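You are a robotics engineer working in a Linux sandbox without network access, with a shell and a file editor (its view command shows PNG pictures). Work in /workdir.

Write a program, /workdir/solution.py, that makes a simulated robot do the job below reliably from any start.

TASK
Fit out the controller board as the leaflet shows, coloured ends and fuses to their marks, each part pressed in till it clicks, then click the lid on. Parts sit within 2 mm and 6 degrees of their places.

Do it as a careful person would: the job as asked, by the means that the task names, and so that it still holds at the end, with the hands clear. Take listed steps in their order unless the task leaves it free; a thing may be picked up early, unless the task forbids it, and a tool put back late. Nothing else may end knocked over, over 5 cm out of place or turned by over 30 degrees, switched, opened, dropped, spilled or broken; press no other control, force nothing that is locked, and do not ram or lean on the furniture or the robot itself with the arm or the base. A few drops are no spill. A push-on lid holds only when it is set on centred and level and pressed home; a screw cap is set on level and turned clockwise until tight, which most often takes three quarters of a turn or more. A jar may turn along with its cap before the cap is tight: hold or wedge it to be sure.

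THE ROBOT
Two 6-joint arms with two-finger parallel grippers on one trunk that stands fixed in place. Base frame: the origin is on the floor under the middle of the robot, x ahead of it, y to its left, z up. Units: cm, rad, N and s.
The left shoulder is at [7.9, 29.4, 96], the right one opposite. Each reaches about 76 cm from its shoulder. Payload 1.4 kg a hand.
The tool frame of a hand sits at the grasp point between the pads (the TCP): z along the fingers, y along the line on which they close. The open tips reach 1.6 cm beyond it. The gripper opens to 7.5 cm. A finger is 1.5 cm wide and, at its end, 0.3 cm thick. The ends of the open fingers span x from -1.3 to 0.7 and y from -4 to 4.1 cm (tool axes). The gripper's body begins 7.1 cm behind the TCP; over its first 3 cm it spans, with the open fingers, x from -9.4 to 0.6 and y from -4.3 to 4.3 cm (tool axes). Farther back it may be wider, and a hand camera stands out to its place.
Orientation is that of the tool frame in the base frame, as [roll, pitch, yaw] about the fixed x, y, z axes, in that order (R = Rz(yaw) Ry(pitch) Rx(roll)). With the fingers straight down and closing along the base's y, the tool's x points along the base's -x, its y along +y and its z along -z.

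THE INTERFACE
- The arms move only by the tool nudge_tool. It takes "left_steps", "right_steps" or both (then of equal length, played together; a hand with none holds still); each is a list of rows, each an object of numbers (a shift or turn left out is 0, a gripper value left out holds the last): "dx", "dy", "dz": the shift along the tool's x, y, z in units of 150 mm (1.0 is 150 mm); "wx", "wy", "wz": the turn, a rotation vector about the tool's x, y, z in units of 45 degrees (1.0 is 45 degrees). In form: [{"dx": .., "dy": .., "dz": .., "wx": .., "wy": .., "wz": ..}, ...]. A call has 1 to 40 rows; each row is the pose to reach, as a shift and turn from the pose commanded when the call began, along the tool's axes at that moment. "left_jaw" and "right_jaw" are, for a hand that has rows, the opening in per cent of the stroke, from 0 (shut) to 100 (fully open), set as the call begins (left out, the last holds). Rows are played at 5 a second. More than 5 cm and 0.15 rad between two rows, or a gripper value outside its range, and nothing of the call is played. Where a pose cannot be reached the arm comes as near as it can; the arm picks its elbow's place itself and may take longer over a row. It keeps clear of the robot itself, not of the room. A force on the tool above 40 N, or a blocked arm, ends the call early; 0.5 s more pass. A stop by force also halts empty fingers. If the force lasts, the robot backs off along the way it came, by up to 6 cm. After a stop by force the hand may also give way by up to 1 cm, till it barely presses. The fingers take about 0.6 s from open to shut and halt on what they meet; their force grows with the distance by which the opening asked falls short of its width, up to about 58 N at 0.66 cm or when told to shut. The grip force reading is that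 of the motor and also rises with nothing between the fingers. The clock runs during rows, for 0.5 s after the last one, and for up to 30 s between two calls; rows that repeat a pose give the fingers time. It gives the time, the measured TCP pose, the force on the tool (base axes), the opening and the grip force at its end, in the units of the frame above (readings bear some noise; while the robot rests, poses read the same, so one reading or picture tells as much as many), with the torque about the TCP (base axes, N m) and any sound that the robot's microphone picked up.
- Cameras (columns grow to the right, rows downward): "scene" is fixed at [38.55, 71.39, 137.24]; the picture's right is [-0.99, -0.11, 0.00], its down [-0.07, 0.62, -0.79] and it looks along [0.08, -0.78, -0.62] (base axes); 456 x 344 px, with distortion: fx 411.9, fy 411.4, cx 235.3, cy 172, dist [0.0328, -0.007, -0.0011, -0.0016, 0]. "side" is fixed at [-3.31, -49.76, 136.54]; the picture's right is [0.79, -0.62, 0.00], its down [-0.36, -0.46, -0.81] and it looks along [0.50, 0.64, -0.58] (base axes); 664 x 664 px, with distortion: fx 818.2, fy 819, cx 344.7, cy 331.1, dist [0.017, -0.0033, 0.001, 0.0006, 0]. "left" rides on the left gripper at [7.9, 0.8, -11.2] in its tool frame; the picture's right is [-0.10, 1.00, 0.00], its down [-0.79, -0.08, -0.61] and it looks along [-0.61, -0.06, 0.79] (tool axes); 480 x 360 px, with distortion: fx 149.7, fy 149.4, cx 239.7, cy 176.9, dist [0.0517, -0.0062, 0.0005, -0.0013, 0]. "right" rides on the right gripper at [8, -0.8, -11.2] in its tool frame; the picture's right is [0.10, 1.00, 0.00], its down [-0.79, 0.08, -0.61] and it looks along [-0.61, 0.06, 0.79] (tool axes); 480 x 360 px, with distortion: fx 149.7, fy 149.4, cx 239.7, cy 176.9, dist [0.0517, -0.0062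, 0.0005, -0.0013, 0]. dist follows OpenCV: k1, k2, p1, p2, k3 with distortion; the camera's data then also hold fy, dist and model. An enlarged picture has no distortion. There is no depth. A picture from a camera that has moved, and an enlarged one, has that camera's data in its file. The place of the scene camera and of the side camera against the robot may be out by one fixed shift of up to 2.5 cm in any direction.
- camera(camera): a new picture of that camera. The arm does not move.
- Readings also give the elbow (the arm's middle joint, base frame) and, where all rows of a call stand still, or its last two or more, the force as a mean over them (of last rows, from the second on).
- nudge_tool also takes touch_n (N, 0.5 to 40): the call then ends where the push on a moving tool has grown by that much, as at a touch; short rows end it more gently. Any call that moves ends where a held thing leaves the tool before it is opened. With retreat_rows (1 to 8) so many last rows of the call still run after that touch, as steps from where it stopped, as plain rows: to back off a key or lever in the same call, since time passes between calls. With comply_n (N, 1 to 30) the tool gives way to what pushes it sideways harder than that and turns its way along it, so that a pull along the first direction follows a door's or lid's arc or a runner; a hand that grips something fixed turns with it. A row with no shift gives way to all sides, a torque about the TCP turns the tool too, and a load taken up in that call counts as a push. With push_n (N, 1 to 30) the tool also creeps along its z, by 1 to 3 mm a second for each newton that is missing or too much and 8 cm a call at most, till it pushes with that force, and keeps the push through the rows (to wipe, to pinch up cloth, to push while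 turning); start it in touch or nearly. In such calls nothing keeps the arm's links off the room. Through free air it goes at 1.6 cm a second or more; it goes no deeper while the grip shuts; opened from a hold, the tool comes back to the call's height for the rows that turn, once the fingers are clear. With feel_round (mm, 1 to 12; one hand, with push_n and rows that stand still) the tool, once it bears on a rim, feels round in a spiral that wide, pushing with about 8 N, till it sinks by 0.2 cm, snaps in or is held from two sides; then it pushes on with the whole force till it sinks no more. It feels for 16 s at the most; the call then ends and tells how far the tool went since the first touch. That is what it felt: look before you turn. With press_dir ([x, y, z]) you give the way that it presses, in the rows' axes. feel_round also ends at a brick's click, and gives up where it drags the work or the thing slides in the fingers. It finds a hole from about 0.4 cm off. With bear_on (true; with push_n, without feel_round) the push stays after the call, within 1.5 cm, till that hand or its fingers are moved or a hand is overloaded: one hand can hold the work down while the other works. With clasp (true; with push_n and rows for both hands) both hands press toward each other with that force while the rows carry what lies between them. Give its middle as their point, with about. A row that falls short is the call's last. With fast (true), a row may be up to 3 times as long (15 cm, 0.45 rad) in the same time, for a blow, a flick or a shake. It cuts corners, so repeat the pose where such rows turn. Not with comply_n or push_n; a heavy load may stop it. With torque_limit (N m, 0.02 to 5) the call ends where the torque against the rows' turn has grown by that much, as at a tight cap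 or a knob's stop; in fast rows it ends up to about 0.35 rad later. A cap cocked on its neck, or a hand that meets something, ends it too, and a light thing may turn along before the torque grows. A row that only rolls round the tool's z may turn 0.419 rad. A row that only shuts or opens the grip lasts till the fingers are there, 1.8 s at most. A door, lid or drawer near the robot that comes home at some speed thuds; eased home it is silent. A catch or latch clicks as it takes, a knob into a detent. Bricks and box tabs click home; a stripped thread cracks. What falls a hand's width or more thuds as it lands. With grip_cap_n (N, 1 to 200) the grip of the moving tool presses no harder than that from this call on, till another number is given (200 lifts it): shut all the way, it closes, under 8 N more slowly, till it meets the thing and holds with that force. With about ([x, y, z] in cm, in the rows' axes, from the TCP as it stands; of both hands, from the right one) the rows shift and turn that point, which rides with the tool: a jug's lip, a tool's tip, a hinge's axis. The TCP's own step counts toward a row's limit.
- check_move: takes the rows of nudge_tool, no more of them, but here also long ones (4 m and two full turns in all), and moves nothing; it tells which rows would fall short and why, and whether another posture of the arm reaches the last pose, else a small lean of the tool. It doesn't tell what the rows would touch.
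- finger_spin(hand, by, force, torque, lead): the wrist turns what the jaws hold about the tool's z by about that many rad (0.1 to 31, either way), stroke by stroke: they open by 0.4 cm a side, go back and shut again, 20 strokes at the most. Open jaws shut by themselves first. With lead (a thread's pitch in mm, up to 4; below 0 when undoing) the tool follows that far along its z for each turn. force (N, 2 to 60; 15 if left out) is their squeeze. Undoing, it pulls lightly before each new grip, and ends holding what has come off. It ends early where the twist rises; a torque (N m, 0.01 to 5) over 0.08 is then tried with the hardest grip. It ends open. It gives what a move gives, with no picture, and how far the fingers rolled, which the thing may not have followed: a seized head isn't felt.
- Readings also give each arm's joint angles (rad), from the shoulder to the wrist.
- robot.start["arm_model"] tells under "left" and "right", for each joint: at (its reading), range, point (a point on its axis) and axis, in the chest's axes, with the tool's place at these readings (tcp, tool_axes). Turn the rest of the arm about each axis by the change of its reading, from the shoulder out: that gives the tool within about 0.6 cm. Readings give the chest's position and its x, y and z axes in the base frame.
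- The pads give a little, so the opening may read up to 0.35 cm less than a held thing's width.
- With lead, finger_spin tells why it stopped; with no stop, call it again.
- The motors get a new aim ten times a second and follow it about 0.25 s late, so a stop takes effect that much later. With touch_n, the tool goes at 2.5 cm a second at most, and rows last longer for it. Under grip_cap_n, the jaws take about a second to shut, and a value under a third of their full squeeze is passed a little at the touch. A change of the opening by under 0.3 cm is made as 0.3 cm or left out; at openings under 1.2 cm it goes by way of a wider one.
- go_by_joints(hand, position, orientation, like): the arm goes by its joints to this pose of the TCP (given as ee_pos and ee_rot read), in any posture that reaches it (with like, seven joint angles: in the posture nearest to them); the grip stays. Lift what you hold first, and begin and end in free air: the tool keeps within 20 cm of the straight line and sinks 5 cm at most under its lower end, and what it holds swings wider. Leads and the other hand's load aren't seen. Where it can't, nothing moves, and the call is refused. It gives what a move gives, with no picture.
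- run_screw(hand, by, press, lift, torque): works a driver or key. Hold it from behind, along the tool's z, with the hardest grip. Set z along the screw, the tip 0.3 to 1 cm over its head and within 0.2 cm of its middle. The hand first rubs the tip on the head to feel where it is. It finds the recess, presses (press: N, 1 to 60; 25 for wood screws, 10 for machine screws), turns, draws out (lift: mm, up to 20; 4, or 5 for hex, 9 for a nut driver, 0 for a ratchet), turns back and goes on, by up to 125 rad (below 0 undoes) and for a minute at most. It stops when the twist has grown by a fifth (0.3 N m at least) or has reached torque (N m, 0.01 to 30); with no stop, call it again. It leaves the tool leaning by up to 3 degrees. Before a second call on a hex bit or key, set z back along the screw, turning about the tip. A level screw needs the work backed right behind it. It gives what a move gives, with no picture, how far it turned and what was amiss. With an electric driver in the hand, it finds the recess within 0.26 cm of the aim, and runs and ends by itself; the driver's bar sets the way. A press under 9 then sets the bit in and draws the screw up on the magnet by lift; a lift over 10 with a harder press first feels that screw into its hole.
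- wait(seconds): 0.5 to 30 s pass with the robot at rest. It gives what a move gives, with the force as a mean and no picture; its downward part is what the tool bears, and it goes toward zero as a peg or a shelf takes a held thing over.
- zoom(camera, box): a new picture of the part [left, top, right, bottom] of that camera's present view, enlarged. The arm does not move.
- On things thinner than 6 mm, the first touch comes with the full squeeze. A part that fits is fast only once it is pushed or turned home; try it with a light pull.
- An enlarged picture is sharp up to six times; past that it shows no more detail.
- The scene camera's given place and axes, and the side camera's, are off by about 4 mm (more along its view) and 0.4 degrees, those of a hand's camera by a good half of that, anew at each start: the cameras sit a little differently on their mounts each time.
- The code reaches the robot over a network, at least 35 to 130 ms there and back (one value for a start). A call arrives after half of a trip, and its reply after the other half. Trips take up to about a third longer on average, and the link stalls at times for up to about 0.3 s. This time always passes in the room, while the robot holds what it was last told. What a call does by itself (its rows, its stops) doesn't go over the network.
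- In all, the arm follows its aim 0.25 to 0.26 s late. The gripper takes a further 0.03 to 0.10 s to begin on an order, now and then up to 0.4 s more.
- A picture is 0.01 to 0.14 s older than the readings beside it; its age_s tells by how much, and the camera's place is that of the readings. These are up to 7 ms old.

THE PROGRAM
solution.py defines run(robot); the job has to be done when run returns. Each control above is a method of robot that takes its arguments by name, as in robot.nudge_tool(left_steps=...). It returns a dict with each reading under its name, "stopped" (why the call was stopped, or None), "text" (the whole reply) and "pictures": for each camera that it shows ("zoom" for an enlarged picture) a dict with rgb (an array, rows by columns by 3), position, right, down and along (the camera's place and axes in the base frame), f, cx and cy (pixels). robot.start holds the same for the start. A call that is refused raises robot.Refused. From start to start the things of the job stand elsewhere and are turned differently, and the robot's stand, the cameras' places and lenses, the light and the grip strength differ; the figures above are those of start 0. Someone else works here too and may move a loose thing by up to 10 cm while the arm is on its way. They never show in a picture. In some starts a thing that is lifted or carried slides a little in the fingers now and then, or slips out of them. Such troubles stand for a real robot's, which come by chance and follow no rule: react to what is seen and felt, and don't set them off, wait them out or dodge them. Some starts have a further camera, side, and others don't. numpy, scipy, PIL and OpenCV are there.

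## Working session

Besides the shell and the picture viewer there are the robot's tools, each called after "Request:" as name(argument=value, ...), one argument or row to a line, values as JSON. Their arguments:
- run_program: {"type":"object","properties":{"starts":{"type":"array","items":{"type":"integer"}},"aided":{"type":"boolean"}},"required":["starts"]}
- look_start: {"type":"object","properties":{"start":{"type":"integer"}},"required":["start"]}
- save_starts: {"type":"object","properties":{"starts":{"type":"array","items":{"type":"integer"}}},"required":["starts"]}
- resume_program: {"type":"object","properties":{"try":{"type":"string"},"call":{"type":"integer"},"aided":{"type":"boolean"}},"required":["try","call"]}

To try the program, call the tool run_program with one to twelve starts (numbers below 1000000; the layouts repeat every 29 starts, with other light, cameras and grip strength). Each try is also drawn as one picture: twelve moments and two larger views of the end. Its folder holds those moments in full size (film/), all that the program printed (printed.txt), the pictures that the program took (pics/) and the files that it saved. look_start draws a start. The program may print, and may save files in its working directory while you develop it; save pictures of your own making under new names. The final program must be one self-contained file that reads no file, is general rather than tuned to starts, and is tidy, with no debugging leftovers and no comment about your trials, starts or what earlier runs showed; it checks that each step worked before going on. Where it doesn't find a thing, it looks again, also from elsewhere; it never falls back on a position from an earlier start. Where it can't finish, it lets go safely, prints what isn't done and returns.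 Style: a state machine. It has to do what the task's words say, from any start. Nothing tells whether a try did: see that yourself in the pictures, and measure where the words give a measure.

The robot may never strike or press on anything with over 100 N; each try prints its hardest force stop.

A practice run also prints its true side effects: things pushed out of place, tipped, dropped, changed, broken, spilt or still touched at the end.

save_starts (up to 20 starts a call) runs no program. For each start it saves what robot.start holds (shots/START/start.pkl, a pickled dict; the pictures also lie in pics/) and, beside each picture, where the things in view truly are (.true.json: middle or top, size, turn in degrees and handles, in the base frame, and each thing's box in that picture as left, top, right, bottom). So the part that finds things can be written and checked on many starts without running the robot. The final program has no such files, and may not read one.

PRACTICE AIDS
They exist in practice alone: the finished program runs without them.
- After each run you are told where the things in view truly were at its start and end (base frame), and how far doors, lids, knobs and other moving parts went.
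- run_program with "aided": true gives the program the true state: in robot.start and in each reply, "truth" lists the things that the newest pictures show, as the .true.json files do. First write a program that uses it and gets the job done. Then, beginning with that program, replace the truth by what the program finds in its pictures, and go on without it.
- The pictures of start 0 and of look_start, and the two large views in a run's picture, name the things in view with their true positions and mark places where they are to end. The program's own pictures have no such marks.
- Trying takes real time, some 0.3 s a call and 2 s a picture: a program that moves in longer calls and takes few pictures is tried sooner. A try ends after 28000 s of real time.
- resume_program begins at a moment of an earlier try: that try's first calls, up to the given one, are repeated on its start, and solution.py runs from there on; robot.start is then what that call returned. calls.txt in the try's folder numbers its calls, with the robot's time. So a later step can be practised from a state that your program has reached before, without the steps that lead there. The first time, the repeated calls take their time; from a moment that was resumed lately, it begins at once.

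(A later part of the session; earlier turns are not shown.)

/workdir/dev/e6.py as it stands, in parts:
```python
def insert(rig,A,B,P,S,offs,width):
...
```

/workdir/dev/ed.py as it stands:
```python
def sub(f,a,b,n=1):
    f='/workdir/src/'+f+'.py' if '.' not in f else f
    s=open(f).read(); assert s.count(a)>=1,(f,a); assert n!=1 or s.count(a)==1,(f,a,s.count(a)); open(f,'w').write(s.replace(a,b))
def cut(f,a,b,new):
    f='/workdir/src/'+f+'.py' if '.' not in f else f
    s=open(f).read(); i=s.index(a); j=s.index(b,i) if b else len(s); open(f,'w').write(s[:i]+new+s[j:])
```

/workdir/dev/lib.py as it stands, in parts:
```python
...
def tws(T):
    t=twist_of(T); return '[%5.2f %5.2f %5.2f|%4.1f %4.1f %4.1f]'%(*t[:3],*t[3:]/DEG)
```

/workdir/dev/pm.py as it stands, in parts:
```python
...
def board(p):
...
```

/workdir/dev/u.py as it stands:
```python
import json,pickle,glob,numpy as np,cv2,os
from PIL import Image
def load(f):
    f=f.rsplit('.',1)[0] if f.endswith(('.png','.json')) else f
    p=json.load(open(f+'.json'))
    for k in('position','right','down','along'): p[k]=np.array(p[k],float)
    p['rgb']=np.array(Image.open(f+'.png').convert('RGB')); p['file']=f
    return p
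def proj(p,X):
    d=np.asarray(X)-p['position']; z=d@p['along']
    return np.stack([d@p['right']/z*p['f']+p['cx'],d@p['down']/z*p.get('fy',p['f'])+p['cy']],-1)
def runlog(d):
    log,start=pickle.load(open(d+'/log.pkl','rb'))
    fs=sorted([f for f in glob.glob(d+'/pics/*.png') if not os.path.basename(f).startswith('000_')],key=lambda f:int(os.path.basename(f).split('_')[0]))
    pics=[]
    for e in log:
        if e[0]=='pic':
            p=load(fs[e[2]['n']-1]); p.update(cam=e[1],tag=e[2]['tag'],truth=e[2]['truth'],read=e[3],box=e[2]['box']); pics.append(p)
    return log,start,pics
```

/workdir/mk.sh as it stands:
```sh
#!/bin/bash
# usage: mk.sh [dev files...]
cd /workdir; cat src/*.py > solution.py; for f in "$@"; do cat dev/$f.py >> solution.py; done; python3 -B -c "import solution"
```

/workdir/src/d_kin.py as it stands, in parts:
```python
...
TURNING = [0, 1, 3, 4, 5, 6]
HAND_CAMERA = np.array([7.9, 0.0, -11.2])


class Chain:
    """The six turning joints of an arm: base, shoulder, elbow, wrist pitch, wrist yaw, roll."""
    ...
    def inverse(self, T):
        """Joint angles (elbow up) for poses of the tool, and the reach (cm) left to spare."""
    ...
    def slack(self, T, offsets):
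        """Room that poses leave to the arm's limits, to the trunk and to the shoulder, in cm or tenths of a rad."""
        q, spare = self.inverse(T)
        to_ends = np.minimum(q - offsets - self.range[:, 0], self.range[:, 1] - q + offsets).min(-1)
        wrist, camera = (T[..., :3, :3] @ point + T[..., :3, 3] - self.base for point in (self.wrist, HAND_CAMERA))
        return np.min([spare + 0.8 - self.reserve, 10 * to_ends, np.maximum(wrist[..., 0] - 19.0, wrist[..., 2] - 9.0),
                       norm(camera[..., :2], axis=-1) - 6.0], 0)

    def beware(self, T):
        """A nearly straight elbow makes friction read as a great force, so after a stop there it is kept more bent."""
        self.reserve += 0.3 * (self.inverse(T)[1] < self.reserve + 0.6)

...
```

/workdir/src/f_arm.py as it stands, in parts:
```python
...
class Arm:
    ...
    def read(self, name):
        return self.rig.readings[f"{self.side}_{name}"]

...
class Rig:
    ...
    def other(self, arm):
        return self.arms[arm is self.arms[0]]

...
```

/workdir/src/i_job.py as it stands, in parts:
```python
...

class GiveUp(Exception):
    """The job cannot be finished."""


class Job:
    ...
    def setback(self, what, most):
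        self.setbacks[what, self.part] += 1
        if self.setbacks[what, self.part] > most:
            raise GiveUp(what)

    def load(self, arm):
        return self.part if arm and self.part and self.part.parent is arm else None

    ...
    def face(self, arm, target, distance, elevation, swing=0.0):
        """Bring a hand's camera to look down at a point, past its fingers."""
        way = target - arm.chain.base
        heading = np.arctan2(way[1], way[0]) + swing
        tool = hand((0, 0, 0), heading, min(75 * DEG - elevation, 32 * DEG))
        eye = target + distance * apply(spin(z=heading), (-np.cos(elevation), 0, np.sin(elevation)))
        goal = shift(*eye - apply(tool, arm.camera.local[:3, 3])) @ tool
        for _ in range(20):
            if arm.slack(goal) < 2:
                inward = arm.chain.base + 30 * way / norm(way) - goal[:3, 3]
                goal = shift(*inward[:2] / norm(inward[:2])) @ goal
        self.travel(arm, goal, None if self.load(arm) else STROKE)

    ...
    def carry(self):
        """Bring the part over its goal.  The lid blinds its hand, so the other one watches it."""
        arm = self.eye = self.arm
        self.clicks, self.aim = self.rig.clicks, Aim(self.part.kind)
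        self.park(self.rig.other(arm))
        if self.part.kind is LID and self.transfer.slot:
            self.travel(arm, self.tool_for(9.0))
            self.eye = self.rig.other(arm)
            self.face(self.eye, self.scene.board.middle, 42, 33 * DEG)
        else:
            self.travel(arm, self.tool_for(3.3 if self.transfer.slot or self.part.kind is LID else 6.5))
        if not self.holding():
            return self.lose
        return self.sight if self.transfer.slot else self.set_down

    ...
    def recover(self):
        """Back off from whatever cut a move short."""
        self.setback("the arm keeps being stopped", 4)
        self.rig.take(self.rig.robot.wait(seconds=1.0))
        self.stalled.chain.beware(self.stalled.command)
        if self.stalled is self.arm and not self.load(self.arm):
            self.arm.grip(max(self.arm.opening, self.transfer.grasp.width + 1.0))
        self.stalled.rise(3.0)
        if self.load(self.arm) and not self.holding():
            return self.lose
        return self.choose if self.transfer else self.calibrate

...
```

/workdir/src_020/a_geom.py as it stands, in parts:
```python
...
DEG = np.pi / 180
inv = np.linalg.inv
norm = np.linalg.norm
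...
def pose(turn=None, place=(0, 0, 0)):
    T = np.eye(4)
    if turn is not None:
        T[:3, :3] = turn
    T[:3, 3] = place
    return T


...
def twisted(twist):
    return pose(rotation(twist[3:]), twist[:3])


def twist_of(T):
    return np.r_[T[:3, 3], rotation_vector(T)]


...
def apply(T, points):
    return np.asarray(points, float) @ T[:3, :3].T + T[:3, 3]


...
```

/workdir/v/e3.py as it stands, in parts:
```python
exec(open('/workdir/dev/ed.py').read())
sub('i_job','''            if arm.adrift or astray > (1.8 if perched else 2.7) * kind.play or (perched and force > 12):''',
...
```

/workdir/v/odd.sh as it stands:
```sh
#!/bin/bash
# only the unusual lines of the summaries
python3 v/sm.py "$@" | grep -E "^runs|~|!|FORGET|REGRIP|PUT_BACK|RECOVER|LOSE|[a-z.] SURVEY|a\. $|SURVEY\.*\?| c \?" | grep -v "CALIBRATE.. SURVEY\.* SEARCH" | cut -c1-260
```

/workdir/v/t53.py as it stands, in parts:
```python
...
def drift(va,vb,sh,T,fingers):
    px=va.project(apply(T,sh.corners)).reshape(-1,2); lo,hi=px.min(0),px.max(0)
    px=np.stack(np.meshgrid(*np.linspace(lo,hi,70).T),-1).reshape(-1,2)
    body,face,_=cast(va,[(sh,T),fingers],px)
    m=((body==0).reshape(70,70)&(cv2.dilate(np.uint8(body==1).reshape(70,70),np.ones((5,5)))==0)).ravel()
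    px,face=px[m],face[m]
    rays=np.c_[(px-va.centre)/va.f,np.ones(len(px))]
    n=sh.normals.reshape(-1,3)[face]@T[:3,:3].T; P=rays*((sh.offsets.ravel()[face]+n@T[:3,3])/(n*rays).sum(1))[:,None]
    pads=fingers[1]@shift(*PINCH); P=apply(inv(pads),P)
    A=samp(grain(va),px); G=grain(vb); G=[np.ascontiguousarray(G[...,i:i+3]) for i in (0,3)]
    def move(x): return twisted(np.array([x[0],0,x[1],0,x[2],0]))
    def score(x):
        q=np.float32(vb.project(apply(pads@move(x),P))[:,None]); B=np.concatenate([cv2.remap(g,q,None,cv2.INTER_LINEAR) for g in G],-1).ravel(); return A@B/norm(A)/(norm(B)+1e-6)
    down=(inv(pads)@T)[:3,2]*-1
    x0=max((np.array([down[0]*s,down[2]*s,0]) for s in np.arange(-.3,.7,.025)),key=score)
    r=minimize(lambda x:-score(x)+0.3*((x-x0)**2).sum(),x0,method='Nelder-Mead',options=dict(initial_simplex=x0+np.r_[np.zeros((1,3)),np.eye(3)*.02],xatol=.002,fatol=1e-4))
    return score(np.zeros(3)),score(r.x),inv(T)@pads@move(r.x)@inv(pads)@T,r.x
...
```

```bash
cd /workdir && ./mk.sh trace && cat > v/t70.py <<'E'
import sys,glob; sys.path.insert(0,'/workdir/dev')
from lib import *
np.set_printoptions(precision=1,suppress=True,linewidth=200)
start,out=pickle.load(open(glob.glob('runs/026_start142/**/bodymap.pkl',recursive=True)[0],'rb'))
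ch=Chain(start,'left')
Ts=np.array([o[0] for o in out]); bad=np.array(['meet the' in o[1] for o in out]); other=np.array(['every row' not in o[1] for o in out])&~bad
print(len(out),bad.sum(),other.sum(),[o[1][:150] for o,b in zip(out,other) if b][:3])
sl=ch.slack(Ts,np.zeros(6))
for lo,hi in ((-99,-3),(-3,-1),(-1,0),(0,1),(1,2),(2,3.5),(3.5,99)):
    m=(sl>=lo)&(sl<hi); print(lo,hi,m.sum(),bad[m].sum())
import re
for T,o,s in sorted(zip(Ts,out,sl),key=lambda x:-x[2]):
    if 'meet the' in o[1] and s>0.5:
        print(round(s,1),'tcp',T[:3,3]-ch.base,'cam',apply(T,HAND_CAMERA)-ch.base,'wr',apply(T,ch.wrist)-ch.base,'q',ch.inverse(T)[0],re.findall(r'short by [^;)]*',o[1])[0][9:])
E
python3 v/t70.py | head -70
```

```text
1300 224 0 []
-99 -3 85 81
-3 -1 107 61
-1 0 76 29
0 1 116 24
1 2 141 19
2 3.5 251 10
3.5 99 524 0
3.1 tcp [ 13.6 -40.4  -5. ] cam [ 14.3 -29.3   3. ] wr [ 13.7 -39.1  12.1] q [ 1.2  0.5  1.6  0.7  1.4 -0.4] 1.6 cm and 0.07 rad
3.1 tcp [ 13.1 -17.9  -4.6] cam [  7.6 -12.2   6.6] wr [ 16.1 -21.1  12.1] q [0.9 0.1 2.2 0.9 1.6 0.1] 0.8 cm and 0.017 rad
3.0 tcp [ 12.4 -41.6  -4.9] cam [ 22.4 -35.    1.8] wr [ 15.1 -39.9  12. ] q [ 1.2  0.6  1.4  1.   1.1 -1.3] 1.4 cm and 0.087 rad
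2.9 tcp [11.4  5.1 -8.6] cam [8.6 4.7 4.9] wr [21.9  6.9  5. ] q [-0.3  0.2  2.4  0.9  1.6 -0.1] 1.2 cm and 0.017 rad
2.8 tcp [ 13.3 -18.5  -4.7] cam [  8.8 -12.2   6.5] wr [ 16.  -22.2  11.8] q [0.9 0.1 2.2 0.9 1.6 0. ] 0.9 cm and 0.035 rad
2.8 tcp [18.5  1.5 -2.5] cam [ 7.2 -5.1  1.7] wr [12.9 -1.8 13.4] q [ 0.1 -0.7  2.7  0.6  2.   0.6] 0.3 cm and 0.017 rad
2.5 tcp [11.4 -4.8  1. ] cam [  0.7 -11.9   5.6] wr [ 6.5 -8.  17.1] q [ 0.9 -0.7  2.5  1.3  2.2  1.5] 0.9 cm and 0.035 rad
2.4 tcp [ 12.8 -24.2  -5.7] cam [  8.6 -16.    4.4] wr [ 13.8 -26.2  11.4] q [ 1.1  0.2  2.1  0.7  1.6 -0. ] 1.7 cm and 0.07 rad
2.1 tcp [ 11.8 -16.6  -6. ] cam [  3.6 -11.    3.3] wr [ 12.6 -17.2  11.1] q [ 0.9 -0.2  2.5  0.7  1.6  0.3] 1.6 cm and 0.035 rad
2.0 tcp [11.2  2.9  1.2] cam [14.4 -5.7 11.4] wr [10.3  5.2 18.2] q [-0.5 -0.6  2.4  1.3  1.7  1.5] 1.1 cm and 0.07 rad
2.0 tcp [ 11.6  -5.  -13.3] cam [ 9.4 -3.7  0.2] wr [ 21.  -10.5   0.1] q [ 0.5  0.4  2.4  0.7  1.6 -0.1] 1.8 cm and 0.035 rad
2.0 tcp [ 11.  -19.4  -6. ] cam [  2.  -21.4   4.1] wr [ 13.3 -18.8  11. ] q [ 1.  -0.1  2.4  0.8  1.7  1.2] 1.2 cm and 0.017 rad
2.0 tcp [12.3 12.8 -2.2] cam [4.8 6.4 7.4] wr [13.2 13.6 15. ] q [-0.8 -0.3  2.4  0.9  1.6 -0.1] 1.6 cm and 0.035 rad
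1.9 tcp [13.8 -2.5 -2. ] cam [ 2.1 -7.6  3.1] wr [ 8.9 -4.7 14.3] q [ 0.5 -0.9  2.7  0.9  2.   0.8] 0.3 cm and 0.017 rad
1.7 tcp [15.7  6.3 -3.1] cam [6.6 4.1 6.9] wr [17.7  6.8 13.9] q [-0.4 -0.3  2.4  0.9  1.6 -0.1] 1.2 cm and 0.017 rad
1.7 tcp [ 14.2 -32.3  -5.6] cam [ 11.  -25.9   6.1] wr [ 16.6 -37.2  10.7] q [1.2 0.6 1.5 1.1 1.6 0. ] 0.4 cm and 0.017 rad
1.6 tcp [16.2 -0.9 -1.8] cam [ 6.3 -4.3  7.1] wr [16.3 -0.8 15.4] q [ 0.1 -0.5  2.5  0.9  1.7  0.4] 0.4 cm and 0.0 rad
1.6 tcp [ 11.6 -13.4  -4.3] cam [  7.8 -10.6   8.6] wr [ 18.5 -18.5  10.6] q [0.8 0.2 2.2 1.1 1.5 0.1] 0.8 cm and 0.017 rad
1.6 tcp [13.3  6.1 -6.2] cam [ 9.  -5.3  0.1] wr [12.   2.6 10.6] q [-0.2 -0.6  2.8  0.8  2.   0.9] 1.5 cm and 0.07 rad
1.5 tcp [ 10.9 -31.8  -6.7] cam [  3.  -24.2   1.5] wr [ 10.2 -31.1  10.5] q [1.3 0.2 2.1 0.5 1.7 0.5] 3.6 cm and 0.087 rad
1.5 tcp [ 11.5 -44.1  -6.2] cam [  9.6 -36.2   4.9] wr [ 12.4 -48.1  10.5] q [ 1.3  1.   0.8  1.3  1.6 -0. ] 5.2 cm and 0.157 rad
1.4 tcp [ 23.6  13.7 -13.6] cam [13.3  7.2 -7.3] wr [20.4 11.7  3.2] q [-0.5  0.1  2.6 -0.1  1.6  0. ] 0.7 cm and 0.017 rad
1.3 tcp [ 13.2 -29.4  -6.8] cam [ 14.7 -18.1   0.8] wr [ 13.5 -27.6  10.3] q [ 1.1  0.2  2.2  0.5  1.4 -0.6] 2.1 cm and 0.122 rad
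1.3 tcp [ 12.6 -25.5  -5. ] cam [ 11.6 -12.2  -2. ] wr [ 12.  -17.7  10.3] q [ 1.  -0.2  2.6  0.1  1.2 -0.4] 2.2 cm and 0.122 rad
1.2 tcp [ 21.8 -19.3 -13.6] cam [ 11.7 -14.   -5.9] wr [ 20.2 -18.4   3.5] q [0.7 0.2 2.4 0.1 1.7 0.2] 0.4 cm and 0.017 rad
1.2 tcp [ 23.   -2.4 -14.9] cam [11.4 -4.6 -8.1] wr [20.2 -2.9  2. ] q [ 0.1  0.1  2.7 -0.1  1.7  0.3] 2.2 cm and 0.052 rad
1.1 tcp [ 12.9 -16.5  -7.1] cam [ 5.1 -9.5  1.8] wr [ 13.  -16.6  10.1] q [ 0.9 -0.2  2.5  0.5  1.6  0.2] 1.2 cm and 0.035 rad
1.1 tcp [14.5  8.  -3.4] cam [6.9 1.7 6.1] wr [15.4  8.8 13.7] q [-0.5 -0.4  2.5  0.8  1.6  0.2] 2.7 cm and 0.07 rad
1.0 tcp [ 12.2  -4.1 -12.6] cam [ 7.7 -2.3  0.2] wr [20.  -7.2  2.4] q [ 0.3  0.2  2.5  0.7  1.6 -0. ] 0.6 cm and 0.017 rad
0.9 tcp [12.6  4.8 -5.7] cam [ 5.4 -4.3  1.6] wr [11.2  2.9 11.4] q [-0.3 -0.7  2.8  0.8  1.8  0.6] 2.2 cm and 0.07 rad
0.8 tcp [15.2  1.1 -1. ] cam [ 6.5 -2.2  9. ] wr [17.2  1.8 16.1] q [-0.1 -0.4  2.4  1.   1.6  0.3] 0.6 cm and 0.017 rad
0.8 tcp [13.6  0.1 -7.2] cam [ 5.  -7.8 -0. ] wr [11.7 -1.6  9.8] q [ 0.1 -0.7  2.8  0.7  1.9  0.8] 0.8 cm and 0.035 rad
0.8 tcp [ 11.4 -27.9  -6.5] cam [  9.9 -20.9   5.2] wr [ 12.5 -33.3   9.8] q [ 1.2  0.4  1.8  1.   1.6 -0.1] 4.1 cm and 0.175 rad
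0.8 tcp [ 13.3 -13.1  -3.1] cam [ 5.5 -3.9  3.4] wr [ 11.1 -10.5  13.8] q [ 0.8 -0.6  2.6  0.6  1.5 -0.1] 3.0 cm and 0.122 rad
0.7 tcp [ 13.6 -27.4  -7.5] cam [ 21.1 -21.    2. ] wr [ 12.8 -28.2   9.7] q [ 1.1  0.3  2.1  0.8  1.4 -1.3] 1.8 cm and 0.157 rad
0.7 tcp [11.7  1.6 -5.9] cam [ 2.5 -6.2  0.7] wr [ 9.1 -0.6 11. ] q [ 0.1 -0.9  2.8  0.9  1.9  0.7] 2.6 cm and 0.07 rad
0.6 tcp [12.6  3.7 -4.3] cam [6.3 1.9 7.8] wr [18.6  5.4 11.7] q [-0.3 -0.2  2.4  1.   1.6 -0. ] 2.4 cm and 0.035 rad
0.5 tcp [13.3 11.  -7.5] cam [5.9 5.1 2.4] wr [14.8 12.2  9.5] q [-0.7 -0.2  2.6  0.6  1.6 -0. ] 4.4 cm and 0.105 rad
```

```bash
cd /workdir && cat > v/t71.py <<'E'
import sys,glob; sys.path.insert(0,'/workdir/dev')
from lib import *
from scipy.optimize import minimize
np.set_printoptions(precision=2,suppress=True,linewidth=200)
start,out=pickle.load(open(glob.glob('runs/026_start142/**/bodymap.pkl',recursive=True)[0],'rb'))
ch=Chain(start,'left')
Ts=np.array([o[0] for o in out]); bad=np.array(['meet the' in o[1] for o in out])
def room(T,p,parts=False):
    X0,Z0,rs,zs=p[:4]
    balls=np.array([(p[4],0,p[5],p[6]),(-4.4,0,-16.6,p[7]),(p[8],0,p[9],p[10]),(0,0,0,p[11])])
    pts=balls[:,:3]@T[...,:3,:3].swapaxes(-1,-2)+T[...,None,:3,3]-ch.base
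    beyond=pts[...,::2]-(X0,Z0)
    beam=norm(beyond.clip(0),axis=-1)+beyond.max(-1).clip(None,0)
    sh=norm(pts-(0,0,zs),axis=-1)-rs
    r=np.stack([beam,sh],-1)-balls[:,3,None]
    return r if parts else r.min((-1,-2))
p0=np.array([9,-4,6,4,8.3,-11.7,3,4.5,-4.4,-9,5,2.])
def loss(p):
    r=room(Ts,p); return np.logaddexp(0,np.where(bad,r,-r)/0.4).sum()+0.3*((p-p0)**2).sum()
p=minimize(loss,p0,method='Powell').x
p=minimize(loss,p,method='Nelder-Mead',options=dict(maxfev=8000)).x
print(p,loss(p))
sl=room(Ts,p)
for lo,hi in ((-99,-3),(-3,-1),(-1,0),(0,.5),(.5,1),(1,2),(2,3.5),(3.5,99)):
    m=(sl>=lo)&(sl<hi); print(lo,hi,m.sum(),bad[m].sum())
r=room(Ts,p,True).reshape(len(Ts),-1); print(np.bincount(r.argmin(1)[abs(sl)<1],minlength=8))
import re
for T,o,s in sorted(zip(Ts,out,sl),key=lambda x:-x[2]):
    if ('meet the' in o[1] and s>0.5) or (s<-1 and 'meet the' not in o[1]):
        print(round(s,1),'tcp',T[:3,3]-ch.base,'cam',apply(T,HAND_CAMERA)-ch.base,'wr',apply(T,ch.wrist)-ch.base,'q',ch.inverse(T)[0],re.findall(r'short by [^;)]*',o[1])[:1])
E
python3 v/t71.py | head -50
```

```text
[ 11.23  -5.6    7.42   3.71   8.3  -11.68   0.83   5.81  -3.07  -6.32   5.61   1.84] 105.81279715297552
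-99 -3 54 53
-3 -1 99 96
-1 0 74 57
0 0.5 26 9
0.5 1 40 8
1 2 86 1
2 3.5 135 0
3.5 99 786 0
[31 27  1  4 44  6 27  0]
1.1 tcp [ 14.15 -32.26  -5.61] cam [ 10.95 -25.9    6.1 ] wr [ 16.63 -37.2   10.67] q [1.15 0.61 1.5  1.09 1.57 0.05] ['short by 0.4 cm and 0.017 rad']
0.9 tcp [17.45 -7.39 -9.9 ] cam [ 6.29 -2.12 -3.95] wr [13.63 -5.59  6.77] q [ 0.39 -0.45  2.88  0.2   1.55 -0.05] ['short by 0.4 cm and 0.017 rad']
0.8 tcp [ 23.58  13.73 -13.58] cam [13.3   7.16 -7.33] wr [20.36 11.66  3.19] q [-0.52  0.13  2.63 -0.1   1.59  0.04] ['short by 0.7 cm and 0.017 rad']
0.7 tcp [ 19.67 -34.42  -9.14] cam [ 21.06 -31.52   4.18] wr [ 15.25 -43.63   4.7 ] q [ 1.23  0.98  1.11  1.33  1.83 -0.75] ['short by 1.1 cm and 0.07 rad']
0.6 tcp [ 13.58 -40.41  -5.04] cam [ 14.29 -29.31   2.97] wr [ 13.66 -39.14  12.11] q [ 1.24  0.52  1.6   0.71  1.44 -0.38] ['short by 1.6 cm and 0.07 rad']
0.5 tcp [14.57  6.41 -7.69] cam [ 8.47 -3.09  0.09] wr [13.71  5.04  9.43] q [-0.35 -0.48  2.74  0.59  1.78  0.62] ['short by 0.6 cm and 0.017 rad']
0.5 tcp [18.47  1.45 -2.48] cam [ 7.19 -5.09  1.71] wr [12.87 -1.81 13.45] q [ 0.14 -0.73  2.7   0.64  1.95  0.56] ['short by 0.3 cm and 0.017 rad']
0.5 tcp [14.84  4.11 -7.83] cam [11.54 -6.34  0.4 ] wr [14.57  3.23  9.34] q [-0.22 -0.42  2.7   0.69  1.84  1.03] ['short by 0.5 cm and 0.017 rad']
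0.5 tcp [26.06 11.2  -8.68] cam [13.15  7.39 -6.09] wr [18.04  8.83  6.35] q [-0.46 -0.16  2.79 -0.25  1.45 -0.12] ['short by 0.4 cm and 0.017 rad']
-1.1 tcp [ 18.89   6.41 -12.06] cam [11.27 17.57 -9.75] wr [13.99 13.56  2.79] q [-0.77  0.14  2.6   0.57  0.8  -1.81] []
-1.3 tcp [12.39  9.07 -9.9 ] cam [3.46 8.68 0.5 ] wr [15.18  9.19  7.07] q [-0.54 -0.18  2.66  0.58  1.53 -0.5 ] []
-1.6 tcp [11.45 17.44 -7.36] cam [ 6.97 11.75  4.28] wr [14.76 21.64  8.99] q [-0.97  0.13  2.26  0.81  1.57 -0.07] []
-3.5 tcp [ 11.36  15.9  -14.71] cam [ 7.66 10.17 -2.82] wr [14.58 20.88  1.43] q [-0.96  0.35  2.39  0.5   1.57  0.04] []
```

```bash
cd /workdir && cat > v/t72.py <<'E'
import sys,glob; sys.path.insert(0,'/workdir/dev')
from lib import *
np.set_printoptions(precision=1,suppress=True,linewidth=200)
def rd(r,s): return pose(Rotation.from_euler('xyz',r[s+'_ee_rot']).as_matrix(),r[s+'_ee_pos'])
B=np.array([(8.3,0,-11.7,2.5),(-4.4,0,-16.6,5.8),(-3.1,0,-6.3,5.6),(0,0,0,4.0),(-4.4,0,-24,5.5)])
def room(T,ch):
    balls=np.array([(8.3,0,-11.7,.8),(-4.4,0,-16.6,5.8),(-3.1,0,-6.3,5.6),(0,0,0,1.8)])
    pts=apply(T,balls[:,:3])-ch.base
    beyond=pts[...,::2]-(11.2,-5.6)
    beam=norm(beyond.clip(0),axis=-1)+beyond.max(-1).clip(None,0)
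    sh=norm(pts-(0,0,3.7),axis=-1)-7.4
    r=np.stack([beam,sh],-1)-balls[:,3,None]
    return r.min(),r.argmin()
for d in sorted(sum([glob.glob(f'runs/{a}_*') for a in sys.argv[1:]],[]),key=lambda d:int(d.split('start')[1])%29):
    start,calls=pickle.load(open(d+'/rec.pkl','rb'))
    ch={s:Chain(start,s) for s in('left','right')}
    best=(99,); rm=(99,)
    for i,(n,k,r) in enumerate(calls):
        if n=='nudge_tool':
            L,R=rd(r,'left'),rd(r,'right')
            D=norm(apply(L,B[:,:3])[:,None]-apply(R,B[:,:3]),axis=-1)-B[:,3]-B[:,3,None]
            best=min(best,(round(D.min(),1),i,divmod(int(D.argmin()),5)))
            for s,T in(('left',L),('right',R)):
                a,b=room(T,ch[s]); rm=min(rm,(round(a,1),i,s,int(b)))
    print(d[5:],int(d.split('start')[1])%29,len(calls),'hands',*best,'| body',*rm)
E
python3 v/t72.py 020 024 025
```

```text
020_start87 0 560 hands 7.9 550 (4, 2) | body 8.8 4 right 1
020_start88 1 615 hands 12.6 593 (2, 2) | body 8.6 513 right 0
024_start118 2 537 hands 10.3 523 (4, 2) | body 7.2 413 left 0
024_start119 3 599 hands 12.5 306 (1, 2) | body 8.2 443 right 0
025_start148 3 611 hands 4.9 605 (2, 4) | body 0.9 585 left 1
024_start120 4 580 hands 10.9 471 (4, 2) | body 3.7 475 left 0
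020_start92 5 799 hands 7.1 793 (4, 2) | body 8.1 49 left 1
025_start121 5 781 hands 6.9 771 (4, 2) | body 8.4 44 left 1
024_start122 6 566 hands 9.6 560 (4, 2) | body 6.0 405 left 0
024_start123 7 524 hands 10.6 502 (0, 2) | body 8.9 3 left 1
024_start124 8 548 hands 11.6 524 (2, 2) | body 7.8 13 left 1
025_start66 8 577 hands 12.4 551 (2, 2) | body 7.7 13 left 1
024_start125 9 473 hands 9.9 439 (2, 2) | body 1.0 439 left 1
020_start97 10 629 hands 8.8 609 (1, 2) | body 7.3 13 left 1
020_start98 11 782 hands 4.3 777 (4, 2) | body 8.9 0 left 1
024_start128 12 494 hands 11.9 460 (2, 2) | body 0.9 480 left 1
024_start129 13 474 hands 10.6 448 (2, 2) | body 6.8 348 left 0
024_start130 14 526 hands 9.5 492 (0, 2) | body 8.8 26 left 1
020_start73 15 680 hands 13.1 654 (2, 2) | body 8.2 577 right 1
025_start131 15 615 hands 8.2 583 (0, 2) | body 8.2 26 right 1
020_start103 16 660 hands 12.5 632 (2, 2) | body 7.4 603 left 1
025_start132 16 768 hands 12.0 732 (2, 2) | body 7.1 159 right 1
020_start75 17 601 hands 12.4 575 (2, 2) | body 8.0 173 right 1
024_start134 18 503 hands 8.9 481 (0, 2) | body 8.0 30 right 1
024_start135 19 534 hands 3.6 508 (0, 2) | body 8.7 431 right 0
020_start78 20 157 hands 15.2 55 (1, 2) | body 8.0 13 left 1
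025_start136 20 645 hands 11.9 617 (2, 2) | body 7.6 512 right 1
025_start137 21 492 hands 11.0 466 (2, 2) | body 7.0 207 left 0
020_start80 22 622 hands 8.7 612 (4, 2) | body 8.4 470 right 1
020_start81 23 641 hands 8.3 633 (4, 2) | body 8.9 0 left 1
025_start140 24 543 hands 8.3 513 (0, 2) | body 8.2 13 left 1
020_start83 25 675 hands 3.3 659 (2, 4) | body 6.9 639 left 1
025_start141 25 686 hands 2.6 680 (4, 2) | body 8.6 528 right 1
025_start142 26 573 hands 9.4 539 (2, 1) | body 1.0 543 left 1
025_start143 27 556 hands 7.5 548 (4, 2) | body 7.5 397 left 0
025_start144 28 580 hands 13.5 546 (2, 2) | body 8.6 246 right 1
```

```bash
cd /workdir && cp -r src src_025 && cat > /tmp/e.py <<'E'
exec(open('/workdir/dev/ed.py').read())
sub('d_kin','HAND_CAMERA = np.array([7.9, 0.0, -11.2])\n','''BULGES = np.array([(8.3, 0, -11.7, 1.2), (-4.4, 0, -16.6, 5.8), (-3.1, 0, -6.3, 6.0), (0, 0, 0, 1.8)])
TRUNK_EDGE = (11.2, -5.6)
SHOULDER_MIDDLE, SHOULDER_RADIUS = (0, 0, 3.7), 7.4
''')
cut('d_kin','        wrist, camera = (T[','    def beware','''        bulges = BULGES[:, :3] @ T[..., :3, :3].swapaxes(-1, -2) + T[..., None, :3, 3] - self.base
        to_body = np.minimum(norm((bulges[..., ::2] - TRUNK_EDGE).clip(0), axis=-1),
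                             norm(bulges - SHOULDER_MIDDLE, axis=-1) - SHOULDER_RADIUS) - BULGES[:, 3]
        return np.min([spare + 0.8 - self.reserve, 10 * to_ends, to_body.min(-1)], 0)

''')
sub('i_job','if arm.slack(goal) < 2:','if arm.slack(goal) < 2.5:')
sub('i_job','''            self.face(self.eye, self.scene.board.middle, 42, 33 * DEG)''','''            outward = -0.2 * np.sign(self.eye.chain.base[1]) * self.setbacks[STOPPED, self.part]
            self.face(self.eye, self.scene.board.middle, 42, 33 * DEG, outward)''')
sub('i_job','self.setback("the arm keeps being stopped", 4)','self.setback(STOPPED, 4)')
sub('i_job','''class GiveUp(Exception):''','''STOPPED = "the arm keeps being stopped"


class GiveUp(Exception):''')
E
python3 /tmp/e.py; grep -n HAND_CAMERA src/* dev/*.py | head; sed -n '/def slack/,/def beware/p' src/d_kin.py; ./mk.sh trace; cat dev/lib.py | head -60; v/odd.sh runs/025_* 2>&1 | cut -c1-260 | head -80
```

```text
dev/bodymap.py:20:        cam = apply(T, HAND_CAMERA) - arm.chain.base
    def slack(self, T, offsets):
        """Room that poses leave to the arm's limits, to the trunk and to the shoulder, in cm or tenths of a rad."""
        q, spare = self.inverse(T)
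        to_ends = np.minimum(q - offsets - self.range[:, 0], self.range[:, 1] - q + offsets).min(-1)
        bulges = BULGES[:, :3] @ T[..., :3, :3].swapaxes(-1, -2) + T[..., None, :3, 3] - self.base
        to_body = np.minimum(norm((bulges[..., ::2] - TRUNK_EDGE).clip(0), axis=-1),
                             norm(bulges - SHOULDER_MIDDLE, axis=-1) - SHOULDER_RADIUS) - BULGES[:, 3]
        return np.min([spare + 0.8 - self.reserve, 10 * to_ends, to_body.min(-1)], 0)

    def beware(self, T):
import sys,glob,os,json,pickle,time
sys.path.insert(0,'/workdir/dev')
from u import load
from PIL import Image
from types import SimpleNamespace as NS
exec(compile(''.join(open(f).read() for f in sorted(glob.glob('/workdir/src/*.py'))),'solution.py','exec'))
np.set_printoptions(precision=2,suppress=True,linewidth=200)
_s=open('/workdir/dev/pm.py').read(); exec(_s[_s.index('def tpose'):])
def pics(d): return sorted([f for f in glob.glob(d+'/pics/*.png') if not os.path.basename(f).startswith('000_')],key=lambda f:int(os.path.basename(f).split('_')[0]))
LAY=pickle.load(open('/workdir/dev/layouts.pkl','rb'))
def xyy(T): return '(%.1f %.1f %.2f %.0f)'%(*T[:3,3],yaw_of(T)/DEG)
def SH():
    S={k.name:k.shape for k in (DRIVER,TERMINAL,RELAY,RADIO,LID,*FUSES.values())}
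    S.update({k.name+'+':k.upright for k in FUSES.values()}); S.update(board=board_shape(),tray=tray_shape(),holder=Shape(holder_solids())); return S
SHAPES=SH()
def obs(d):
    O=pickle.load(open(d+'/obs.pkl','rb')); fs=pics(d)
    return [NS(file=fs[o['pic']-1],run=d,**o) for o in O]
def vw(o): return View(load(o.file),o.cam)
def oth(o): return [(finger_shape(x),T) if n=='fingers' else (SHAPES[n],T) for n,T,x in o.others]
def tws(T):
    t=twist_of(T); return '[%5.2f %5.2f %5.2f|%4.1f %4.1f %4.1f]'%(*t[:3],*t[3:]/DEG)
runs/025_start121
 motor L90/20: a? FORGET SEARCH. 
 red L180/30: a. s... t. c . A... P.... ~ . A.? P.?..*. r i. 
 relay L180/20: a. s... t. c . A.... P..... ~ . A... P......*. r i. 
runs/025_start131
runs/025_start132
 relay L180/10: a. s... t. c . A.. P.... ~ . A.. P......*. r i. 
 lid R90/10> a. s.... t. c!{577 stopped in row 16 (right hand): the held thing left the tool; th} RECOVER LOSE FORGET SURVEY........ SEARCH 
 lid L90/30: a. s......... FORGET SURVEY.......? SEARCH 
 lid L-90/35: a. s......... FORGET SURVEY..?..?.. SEARCH 
runs/025_start136
 motor L90/20> a. s... t FORGET SEARCH. 
runs/025_start137
 motor L90/10: a? FORGET SEARCH. 
runs/025_start140
 motor L90/25: a. s... t. c . A.... P.... ~ . A.. P.....*. r i. 
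 relay L-90/30: a. s..... t. c . A.. P..... ~ . A.. P........*. r i. 
runs/025_start141
runs/025_start142
 CALIBRATE.. SURVEY?............ SEARCH........... 
 relay R-90/30: a. s.... t. c . A.. P..... ~ . A.. P.......*. r i. 
 lid R0/25: a. s... t. c!{538 left hand out of reach, approached as far as the arm can: row 8 } RECOVER  c!{544 left hand out of reach, approached as far as the arm can: row 8 } RECOVER  c!{550 left hand out of reach, approached as far as the arm can: row 8 } 
runs/025_start143
 motor L90/10: a? FORGET SEARCH. 
runs/025_start144
 motor L90/20: a. s.... t. c . A.. P.... ~ . A.. P....*. r i. 
 motor L90/30: a. s... t. c . A.. P.... ~ . A.? P....*? r i. 
runs/025_start148
 radio R90/20: a. s... t. c . A...... P. ~ . A...... P.... ~ . A.. P....*. r i. 
 lid R90/35: a? FORGET SURVEY........ SEARCH 
runs/025_start66
```

```bash
cd /workdir && awk '/== lid/{f=1} f' runs/025_start132/trace.txt | cut -c1-200 | head -150
```

```text
== lid right head 90 lean 10 cost 3.6 at [ 49.6 -20.   74.7] to tray [49.2 -9.6]
  approach #562
    p252 lid 0.96/189 tool[ 0.35  0.34  3.95| 1.2 -0.8 -0.2] F[-6. -2. -0.] w6.21
  straddle #565
    p253 lid 0.95/197 tool[-0.01  0.19  1.71| 0.4  0.0 -0.0] F[-2. -1.  2.] w6.21
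    p254 lid 0.78/152 tool[-0.06 -0.06  0.34|-0.2 -0.1 -0.0] F[-0. -0.  2.] w6.21
    p255 lid 0.77/147 tool[-0.02 -0.05 -0.17| 0.0 -0.2 -0.0] F[2. 0. 1.] w6.21
    p256 lid 0.77/146 tool[-0.05 -0.04 -0.14|-0.1 -0.2  0.0] F[-0. -0. -0.] w6.21
  take #573
    p257 lid 0.83/187 held[ 0.04  0.08  0.10| 0.2 -0.2 -0.1] F[ 0. -0. -5.] w4.96
  carry #576
    ! 577 stopped in row 16 (right hand): the held thing left the tool; the commanded pose is now the measured one
  recover #577
  lose #580
  forget #580
  survey #580
    p259 lid 0.90/196 tool[ 3.72  6.28 15.77| 1.7 10.9 155.6] F[-5. -2. -2.] w7.50
    p260 lid 0.89/308 tool[ 3.68  6.28 15.71| 1.6 11.0 155.6] F[-5. -2. -2.] w7.50
    p261 other 1.00/57 at(49.3 -11.6 74.28 92)
    p262 lid 0.81/224 tool[11.49 -1.09 15.68| 1.0 11.0 169.3] F[-5. -4. -3.] w7.50
    p263 board 0.78/344
    p264 other 0.99/72 at(49.3 -11.6 74.31 92)
    p265 lid 0.98/198 tool[ 3.46 31.31 15.67|-5.4 -11.5 137.3] F[-6.  5. -3.] w7.48
    p266 board 0.85/90
  search #594
  choose #594
== lid right head 180 lean 10 cost 3.6 at [ 49.4 -15.4  74.7] to tray [49.2 -9.5]
  approach #594
    p267 lid 0.96/218 tool[-0.38 -0.44  4.00|-0.7 -0.2 -0.1] F[-7. -3. -0.] w6.20
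  straddle #597
    p268 lid 0.96/343 tool[ 0.03 -0.02  1.82|-0.3 -0.4 -0.1] F[-0. -0.  2.] w6.20
    p269 lid 0.96/273 tool[ 0.07  0.04  0.63|-0.2 -0.4 -0.0] F[-0. -0.  2.] w6.20
    p270 lid 0.94/241 tool[ 0.03 -0.06  0.07|-0.3 -0.4 -0.1] F[-0. -1.  2.] w6.20
  take #603
    p271 lid 0.94/232 held[-0.04  0.04 -0.07| 0.3  0.4  0.1] F[ 0. -0. -4.] w4.96
  carry #606
  set_down #607
    p272 lid 0.98/242 off[ 0.10 -0.01  1.48|-0.0 -0.1  0.1] held[-0.04  0.04 -0.07| 0.3  0.4  0.1] F[-0. -0.  0.] w4.96
  release #613
  inspect #615
    p273 lid 0.98/356 tool[ 0.33 -0.10  3.27|-0.4 -1.3 -0.1] F[ 1.  1. -3.] w5.86
  choose #616
== lid left head 90 lean 30 cost 1.1 at [49.2 -9.5 74.7] to slot [50.8 15.9]
  approach #616
    p274 lid 0.92/207 tool[ 0.58  0.11  4.35| 1.3 -0.3  0.9] F[-6.  6.  0.] w6.18
  straddle #619
    p275 lid 0.89/212 tool[ 0.77 -0.12  2.16| 0.3 -0.3 -0.7] F[-1.  0.  2.] w6.18
    p276 lid 0.79/172 tool[ 0.66  0.11  1.51| 1.0  0.1 -0.5] F[-7.  5. 10.] w6.17
    p277 lid 0.78/150 tool[ 0.66  0.19  1.46| 1.3  0.0 -0.5] F[-7.  3. 13.] w6.17
    p278 lid 0.76/144 tool[ 0.68  0.17  1.56| 2.0 -0.1 -0.3] F[-6.  3. 12.] w6.17
    p279 lid 0.78/148 tool[ 0.68  0.23  1.58| 2.6 -0.1 -0.3] F[-8.  5. 12.] w6.17
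    p280 lid 0.83/190 tool[ 0.71  0.21  1.63| 2.7 -0.2 -0.3] F[-8.  5. 10.] w6.17
    p281 lid 0.82/189 tool[ 0.70  0.23  1.61| 2.8 -0.0 -0.2] F[-8.  5. 10.] w6.17
    p282 lid 0.84/196 tool[ 0.71  0.25  1.62| 2.9 -0.0  0.1] F[-8.  6.  9.] w6.17
    p283 lid 0.84/198 tool[ 0.71  0.26  1.63| 3.4 -0.1 -0.4] F[-1. -3. 13.] w6.16
  forget #638
  survey #638
    p285 lid 0.87/176 tool[24.20 49.17 16.27|-10.5 38.7 -147.5] F[-6. -3. -2.] w7.46
    p286 lid 0.86/278 tool[24.27 49.08 16.30|-10.6 38.8 -147.5] F[-6. -3. -2.] w7.46
    p287 other 0.53/31 at(49.3 -11.6 74.30 92)
    p288 lid 0.88/198 tool[23.76 48.60 15.97|-11.0 38.7 -148.0] F[1. 1. 1.] w7.46
    p289 board 0.67/308
    p290 other 0.61/46 at(49.4 -11.7 74.25 92)
    p291 lid 0.65/148 tool[ 4.61 16.38 16.21| 0.1 -16.8 171.8] F[-6.  5. -3.] w7.48
    p292 board 0.32/41 MISS
  search #653
  choose #653
== lid left head -90 lean 35 cost 4.1 at [ 53.5 -10.2  74.7] to slot [50.8 16.1]
  approach #653
    p293 lid 0.83/182 tool[ 0.97  0.18  3.90|-0.4 -0.5  0.0] F[-8.  8. -0.] w6.18
  straddle #655
    p294 lid 0.83/182 tool[-0.64  0.06  2.08|-0.3  0.0 -0.2] F[ 2. -2.  2.] w6.18
    p295 lid 0.85/188 tool[-0.63 -0.22  1.60|-1.0 -0.3 -0.4] F[-2.  1.  9.] w6.17
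    p296 lid 0.81/136 tool[-0.65 -0.49  1.56|-3.1 -0.2  0.2] F[-2. -1. 13.] w6.17
    p297 lid 0.84/169 tool[-0.66 -0.47  1.64|-3.5 -0.2  0.5] F[-2. -0. 10.] w6.17
    p298 lid 0.83/167 tool[-0.67 -0.49  1.64|-3.5 -0.1  0.6] F[-8.  6.  9.] w6.17
    p299 lid 0.86/173 tool[-0.67 -0.64  1.65|-5.3 -0.4  0.4] F[-1. -2. 11.] w6.17
    p300 lid 0.82/159 tool[-0.70 -0.86  1.70|-7.6  0.2  0.4] F[ 0. -2. 11.] w6.17
    p301 lid 0.83/158 tool[-0.76 -0.78  1.74|-7.5  0.8 -0.4] F[-5.  2. 10.] w6.17
    p302 lid 0.82/158 tool[-0.78 -0.77  1.77|-7.7  0.9 -0.5] F[ 1. -4. 11.] w6.16
  forget #674
  survey #674
    p304 lid 0.92/142 tool[19.99 54.47 16.61|33.8  9.9 30.6] F[-4. -2. -1.] w7.46
    p305 lid 0.91/235 tool[19.98 54.45 16.64|33.9  9.9 30.6] F[-4. -2. -1.] w7.46
    p306 other 0.49/26 MISS at(49.4 -11.7 74.22 92)
    p307 lid 0.92/200 tool[19.75 54.61 16.58|33.8 10.0 30.7] F[ 3.  2. -0.] w7.46
    p308 board 0.78/338
    p309 other 0.12/8 MISS at(49.4 -11.7 74.22 91)
    p310 lid 0.96/257 tool[ 4.69 20.72 15.91|15.7 -1.0 -2.8] F[-6.  6. -3.] w7.48
    p311 board 0.87/104
  search #689
  choose #689
== lid right head 0 lean 20 cost 4.4 at [ 57.2 -12.2  74.7] to tray [49.3 -7.7]
  approach #689
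    p312 lid 0.98/196 tool[ 0.51 -0.28  3.95|-0.2 -0.8 -0.2] F[-9. -3. -1.] w6.21
  straddle #692
    p313 lid 0.97/276 tool[ 0.07  0.10  1.87| 0.1 -0.0  0.5] F[-8. -2.  0.] w6.21
    p314 lid 0.92/279 tool[-0.00  0.06  0.73| 0.2  0.1  0.2] F[-1. -0.  3.] w6.21
    p315 lid 0.91/267 tool[-0.04  0.09  0.10| 0.2  0.2  0.1] F[ 0. -0.  2.] w6.21
  take #698
    p316 lid 0.91/275 held[ 0.07 -0.04 -0.03|-0.4 -0.4 -0.1] F[ 0. -0. -4.] w4.96
  carry #701
  set_down #702
    p317 lid 0.79/239 off[-0.22  0.15  1.45| 0.3  0.3  0.1] held[ 0.07 -0.04 -0.03|-0.4 -0.4 -0.1] F[-0. -0.  1.] w4.96
  release #706
  inspect #708
    p318 lid 0.95/371 tool[-0.39  0.35  3.39|-0.6  0.4  0.6] F[ 1.  0. -3.] w5.86
  choose #709
== lid left head -90 lean 30 cost 2.5 at [49.5 -7.3 74.7] to slot [50.8 16.1]
  approach #709
    p319 lid 0.72/156 tool[-0.02 -0.32  4.16|-1.9  1.0 -0.9] F[-7.  8. -1.] w6.18
  straddle #712
    p320 lid 0.82/205 tool[-0.40  0.03  1.96|-1.1  0.7  0.2] F[-5.  6.  0.] w6.18
    p321 lid 0.83/200 tool[-0.46  0.09  1.03|-0.7  0.4 -0.1] F[-0.  1.  2.] w6.18
    p322 lid 0.79/180 tool[-0.38  0.28  0.23|-0.3  0.3 -0.6] F[ 1. -2.  2.] w6.18
    p323 lid 0.78/182 tool[-0.48  0.17  0.42|-0.4  0.4 -0.6] F[-5.  7.  0.] w6.18
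    p324 lid 0.79/183 tool[-0.42  0.21  0.34|-0.3  0.3 -0.5] F[ 0. -0.  1.] w6.18
    p325 lid 0.79/181 tool[-0.06  0.54 -0.15| 0.3 -0.3 -0.5] F[ 5. -5.  0.] w6.18
    p326 lid 0.80/184 tool[-0.05  0.51 -0.15| 0.3 -0.4 -0.5] F[-0. -1. -2.] w6.18
    p327 lid 0.79/182 tool[-0.04  0.50 -0.12| 0.3 -0.3 -0.5] F[ 4. -5. -1.] w6.18
  take #728
    p328 lid 0.87/191 held[-0.05 -0.50  0.08|-0.0  0.6  0.2] F[ 1.  0. -5.] w4.96
  carry #731
  sight #733
    p329 board 0.82/435
  align #734
    p330 lid 0.88/185 off[-0.50 -0.13  4.74|-0.8  0.5 -0.9] held[-0.05 -0.48  0.12|-0.3  0.7 -0.0] F[-1. -0.  0.] w4.96
    p331 lid 0.71/179 off[-0.48 -0.25  2.25|-0.1  0.8 -0.4] held[-0.05 -0.49  0.14|-0.2  1.0 -0.1] F[-4.  1. -0.] w4.96
    p332 lid 0.94/227 off[-0.41 -0.08  1.32|-0.1 -0.0 -0.1] held[-0.05 -0.47  0.15|-0.5  0.8  0.1] F[-0.  0.  1.] w4.96
    p333 lid 0.93/237 off[-0.35 -0.22  1.32|-0.2 -0.0 -0.3] held[-0.05 -0.47  0.14|-0.4  0.8  0.1] F[-6.  1. -1.] w4.96
    p334 lid 0.94/235 off[-0.33 -0.22  1.31|-0.2 -0.1 -0.3] held[-0.05 -0.47  0.14|-0.5  0.7  0.1] F[-5.  1. -1.] w4.96
    p335 lid 0.94/234 off[-0.31 -0.22  1.31|-0.2 -0.1 -0.3] held[-0.05 -0.47  0.14|-0.5  0.7  0.1] F[-5.  1. -1.] w4.96
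    p336 lid 0.94/238 off[-0.32 -0.18  1.28|-0.1  0.0 -0.3] held[-0.05 -0.51  0.12|-0.4  0.8  0.0] F[-4.  1. -1.] w4.96
  press #748
    p337 lid 0.81/198 off[-0.24 -0.23  0.90|-0.1  0.0 -0.4] held[-0.04 -0.49  0.14|-0.4  0.8 -0.0] F[-0.  0.  1.] w4.96
    p338 lid 0.84/208 off[-0.44 -0.05  0.70| 0.3  0.3 -0.3] held[-0.04 -0.48  0.14|-0.5  0.8  0.1] F[-6.  1. -1.] w4.96
    p339 lid 0.88/211 off[-0.19 -0.11  0.53| 0.1 -0.4 -0.8] held[-0.02 -0.50  0.14|-0.7  0.7  0.1] F[1. 1. 4.] w4.96
    p340 lid 0.95/218 off[-0.04 -0.04  0.32| 0.2 -1.4 -1.1] held[ 0.00 -0.50  0.15|-1.0  0.3  0.0] F[4. 0. 6.] w4.96
    p341 lid 0.93/209 off[ 0.11  0.16 -0.00|-0.0 -1.2 -0.2] held[ 0.03 -0.55  0.16|-2.0 -0.1  0.2] F[ 5. -0.  9.] w4.96
    p342 lid 0.91/208 off[ 0.08  0.06 -0.21| 0.2 -0.3 -0.2] held[ 0.05 -0.55  0.21|-2.2  0.2  0.2] F[ 3.  2. 15.] w4.96
    ! 761 heard: snap
    p343 lid 0.92/197 off[ 0.15  0.10 -0.30| 0.2 -0.0 -0.1] held[ 0.06 -0.54  0.26|-2.7  1.0 -0.1] F[ 6.  2. 15.] w4.96
  release #762
  inspect #765
    p344 lid 0.90/255 off[-0.00 -0.01 -0.04| 0.1  0.0 -0.2] F[ 4. -0. -2.] w5.87
  choose #766
  finish #766
cpu 92.27284175 pics 344
```

```bash
cd /workdir && cat > v/t73.py <<'E'
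import sys; sys.path.insert(0,'/workdir/dev')
from lib import *
U=np.r_[15.0,15,15,np.full(3,np.pi/4)]
def rd(r,s): return pose(Rotation.from_euler('xyz',r[s+'_ee_rot']).as_matrix(),r[s+'_ee_pos'])
for d in sys.argv[1:]:
    try: start,calls=pickle.load(open(d+'/rec.pkl','rb'))
    except Exception: continue
    stops=[i for i,(n,k,r) in enumerate(calls) if n=='nudge_tool' and r['stopped']]
    if not stops: continue
    i0=stops[0]; s0='left' if 'left_steps' in calls[i0][1] else 'right'; s='left' if s0=='right' else 'right'
    i1=stops[1] if len(stops)>1 else 10**6
    cmd=rd(start,s); last=start; alt=None; e=[]
    for i,(n,k,r) in enumerate(calls[:i1]):
        if n!='nudge_tool': continue
        if i==i0: alt=rd(last,s); d0=twist_of(inv(cmd)@alt)
        if s+'_steps' in k:
            D=twisted(np.array([k[s+'_steps'][-1][x] for x in("dx","dy","dz","wx","wy","wz")])*U); cmd=cmd@D
            if alt is not None:
                alt=alt@D; e.append((norm(rd(r,s)[:3,3]-cmd[:3,3]),norm(rd(r,s)[:3,3]-alt[:3,3])))
        last=r
    if e: print(d,i0,s0,calls[i0][2]['stopped'][:70],'| n',len(e),'median err kept / reset',np.median(e,0),'jump',tws(twisted(d0)))
E
python3 v/t73.py runs/01[3-9]* runs/02*
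```

```text
runs/013_start6 237 left stopped in row 33 (left hand): the arm was blocked; the commanded pose | n 4 median err kept / reset [0.44 0.19] jump [-0.15  0.06 -0.01| 0.5 -0.2  0.5]
runs/015_start35 416 left stopped in row 4 (left hand): the force on the tool passed its limit a | n 19 median err kept / reset [0.3  0.22] jump [ 0.00 -0.06 -0.03| 0.1 -0.1  0.3]
runs/015_start54 758 right stopped in row 5 (right hand): the force on the tool passed its limit  | n 1 median err kept / reset [0.19 0.04] jump [ 0.01 -0.09 -0.10|-0.0  0.2  0.1]
runs/017_start74 634 left stopped in row 11 (left hand): the held thing left the tool; the comma | n 5 median err kept / reset [0.58 0.2 ] jump [-0.10 -0.12  0.07| 0.7 -0.2  0.4]
runs/020_start73 615 left stopped in row 5 (left hand): the held thing left the tool; the comman | n 5 median err kept / reset [0.28 0.22] jump [-0.17  0.05  0.02|-0.2 -0.0 -0.5]
runs/020_start97 572 left stopped in row 11 (left hand): the held thing left the tool; the comma | n 4 median err kept / reset [0.24 0.15] jump [-0.15  0.15  0.00|-0.3 -0.2 -0.5]
runs/025_start132 576 right stopped in row 16 (right hand): the held thing left the tool; the comm | n 61 median err kept / reset [0.68 0.37] jump [ 0.08 -0.15  0.01| 0.4 -0.2  0.4]
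runs/025_start142 537 left stopped in row 9 (left hand): the force on the tool passed its limit a | n 1 median err kept / reset [0.56 0.69] jump [-0.04  0.10 -0.14|-0.5  0.1 -0.2]
```

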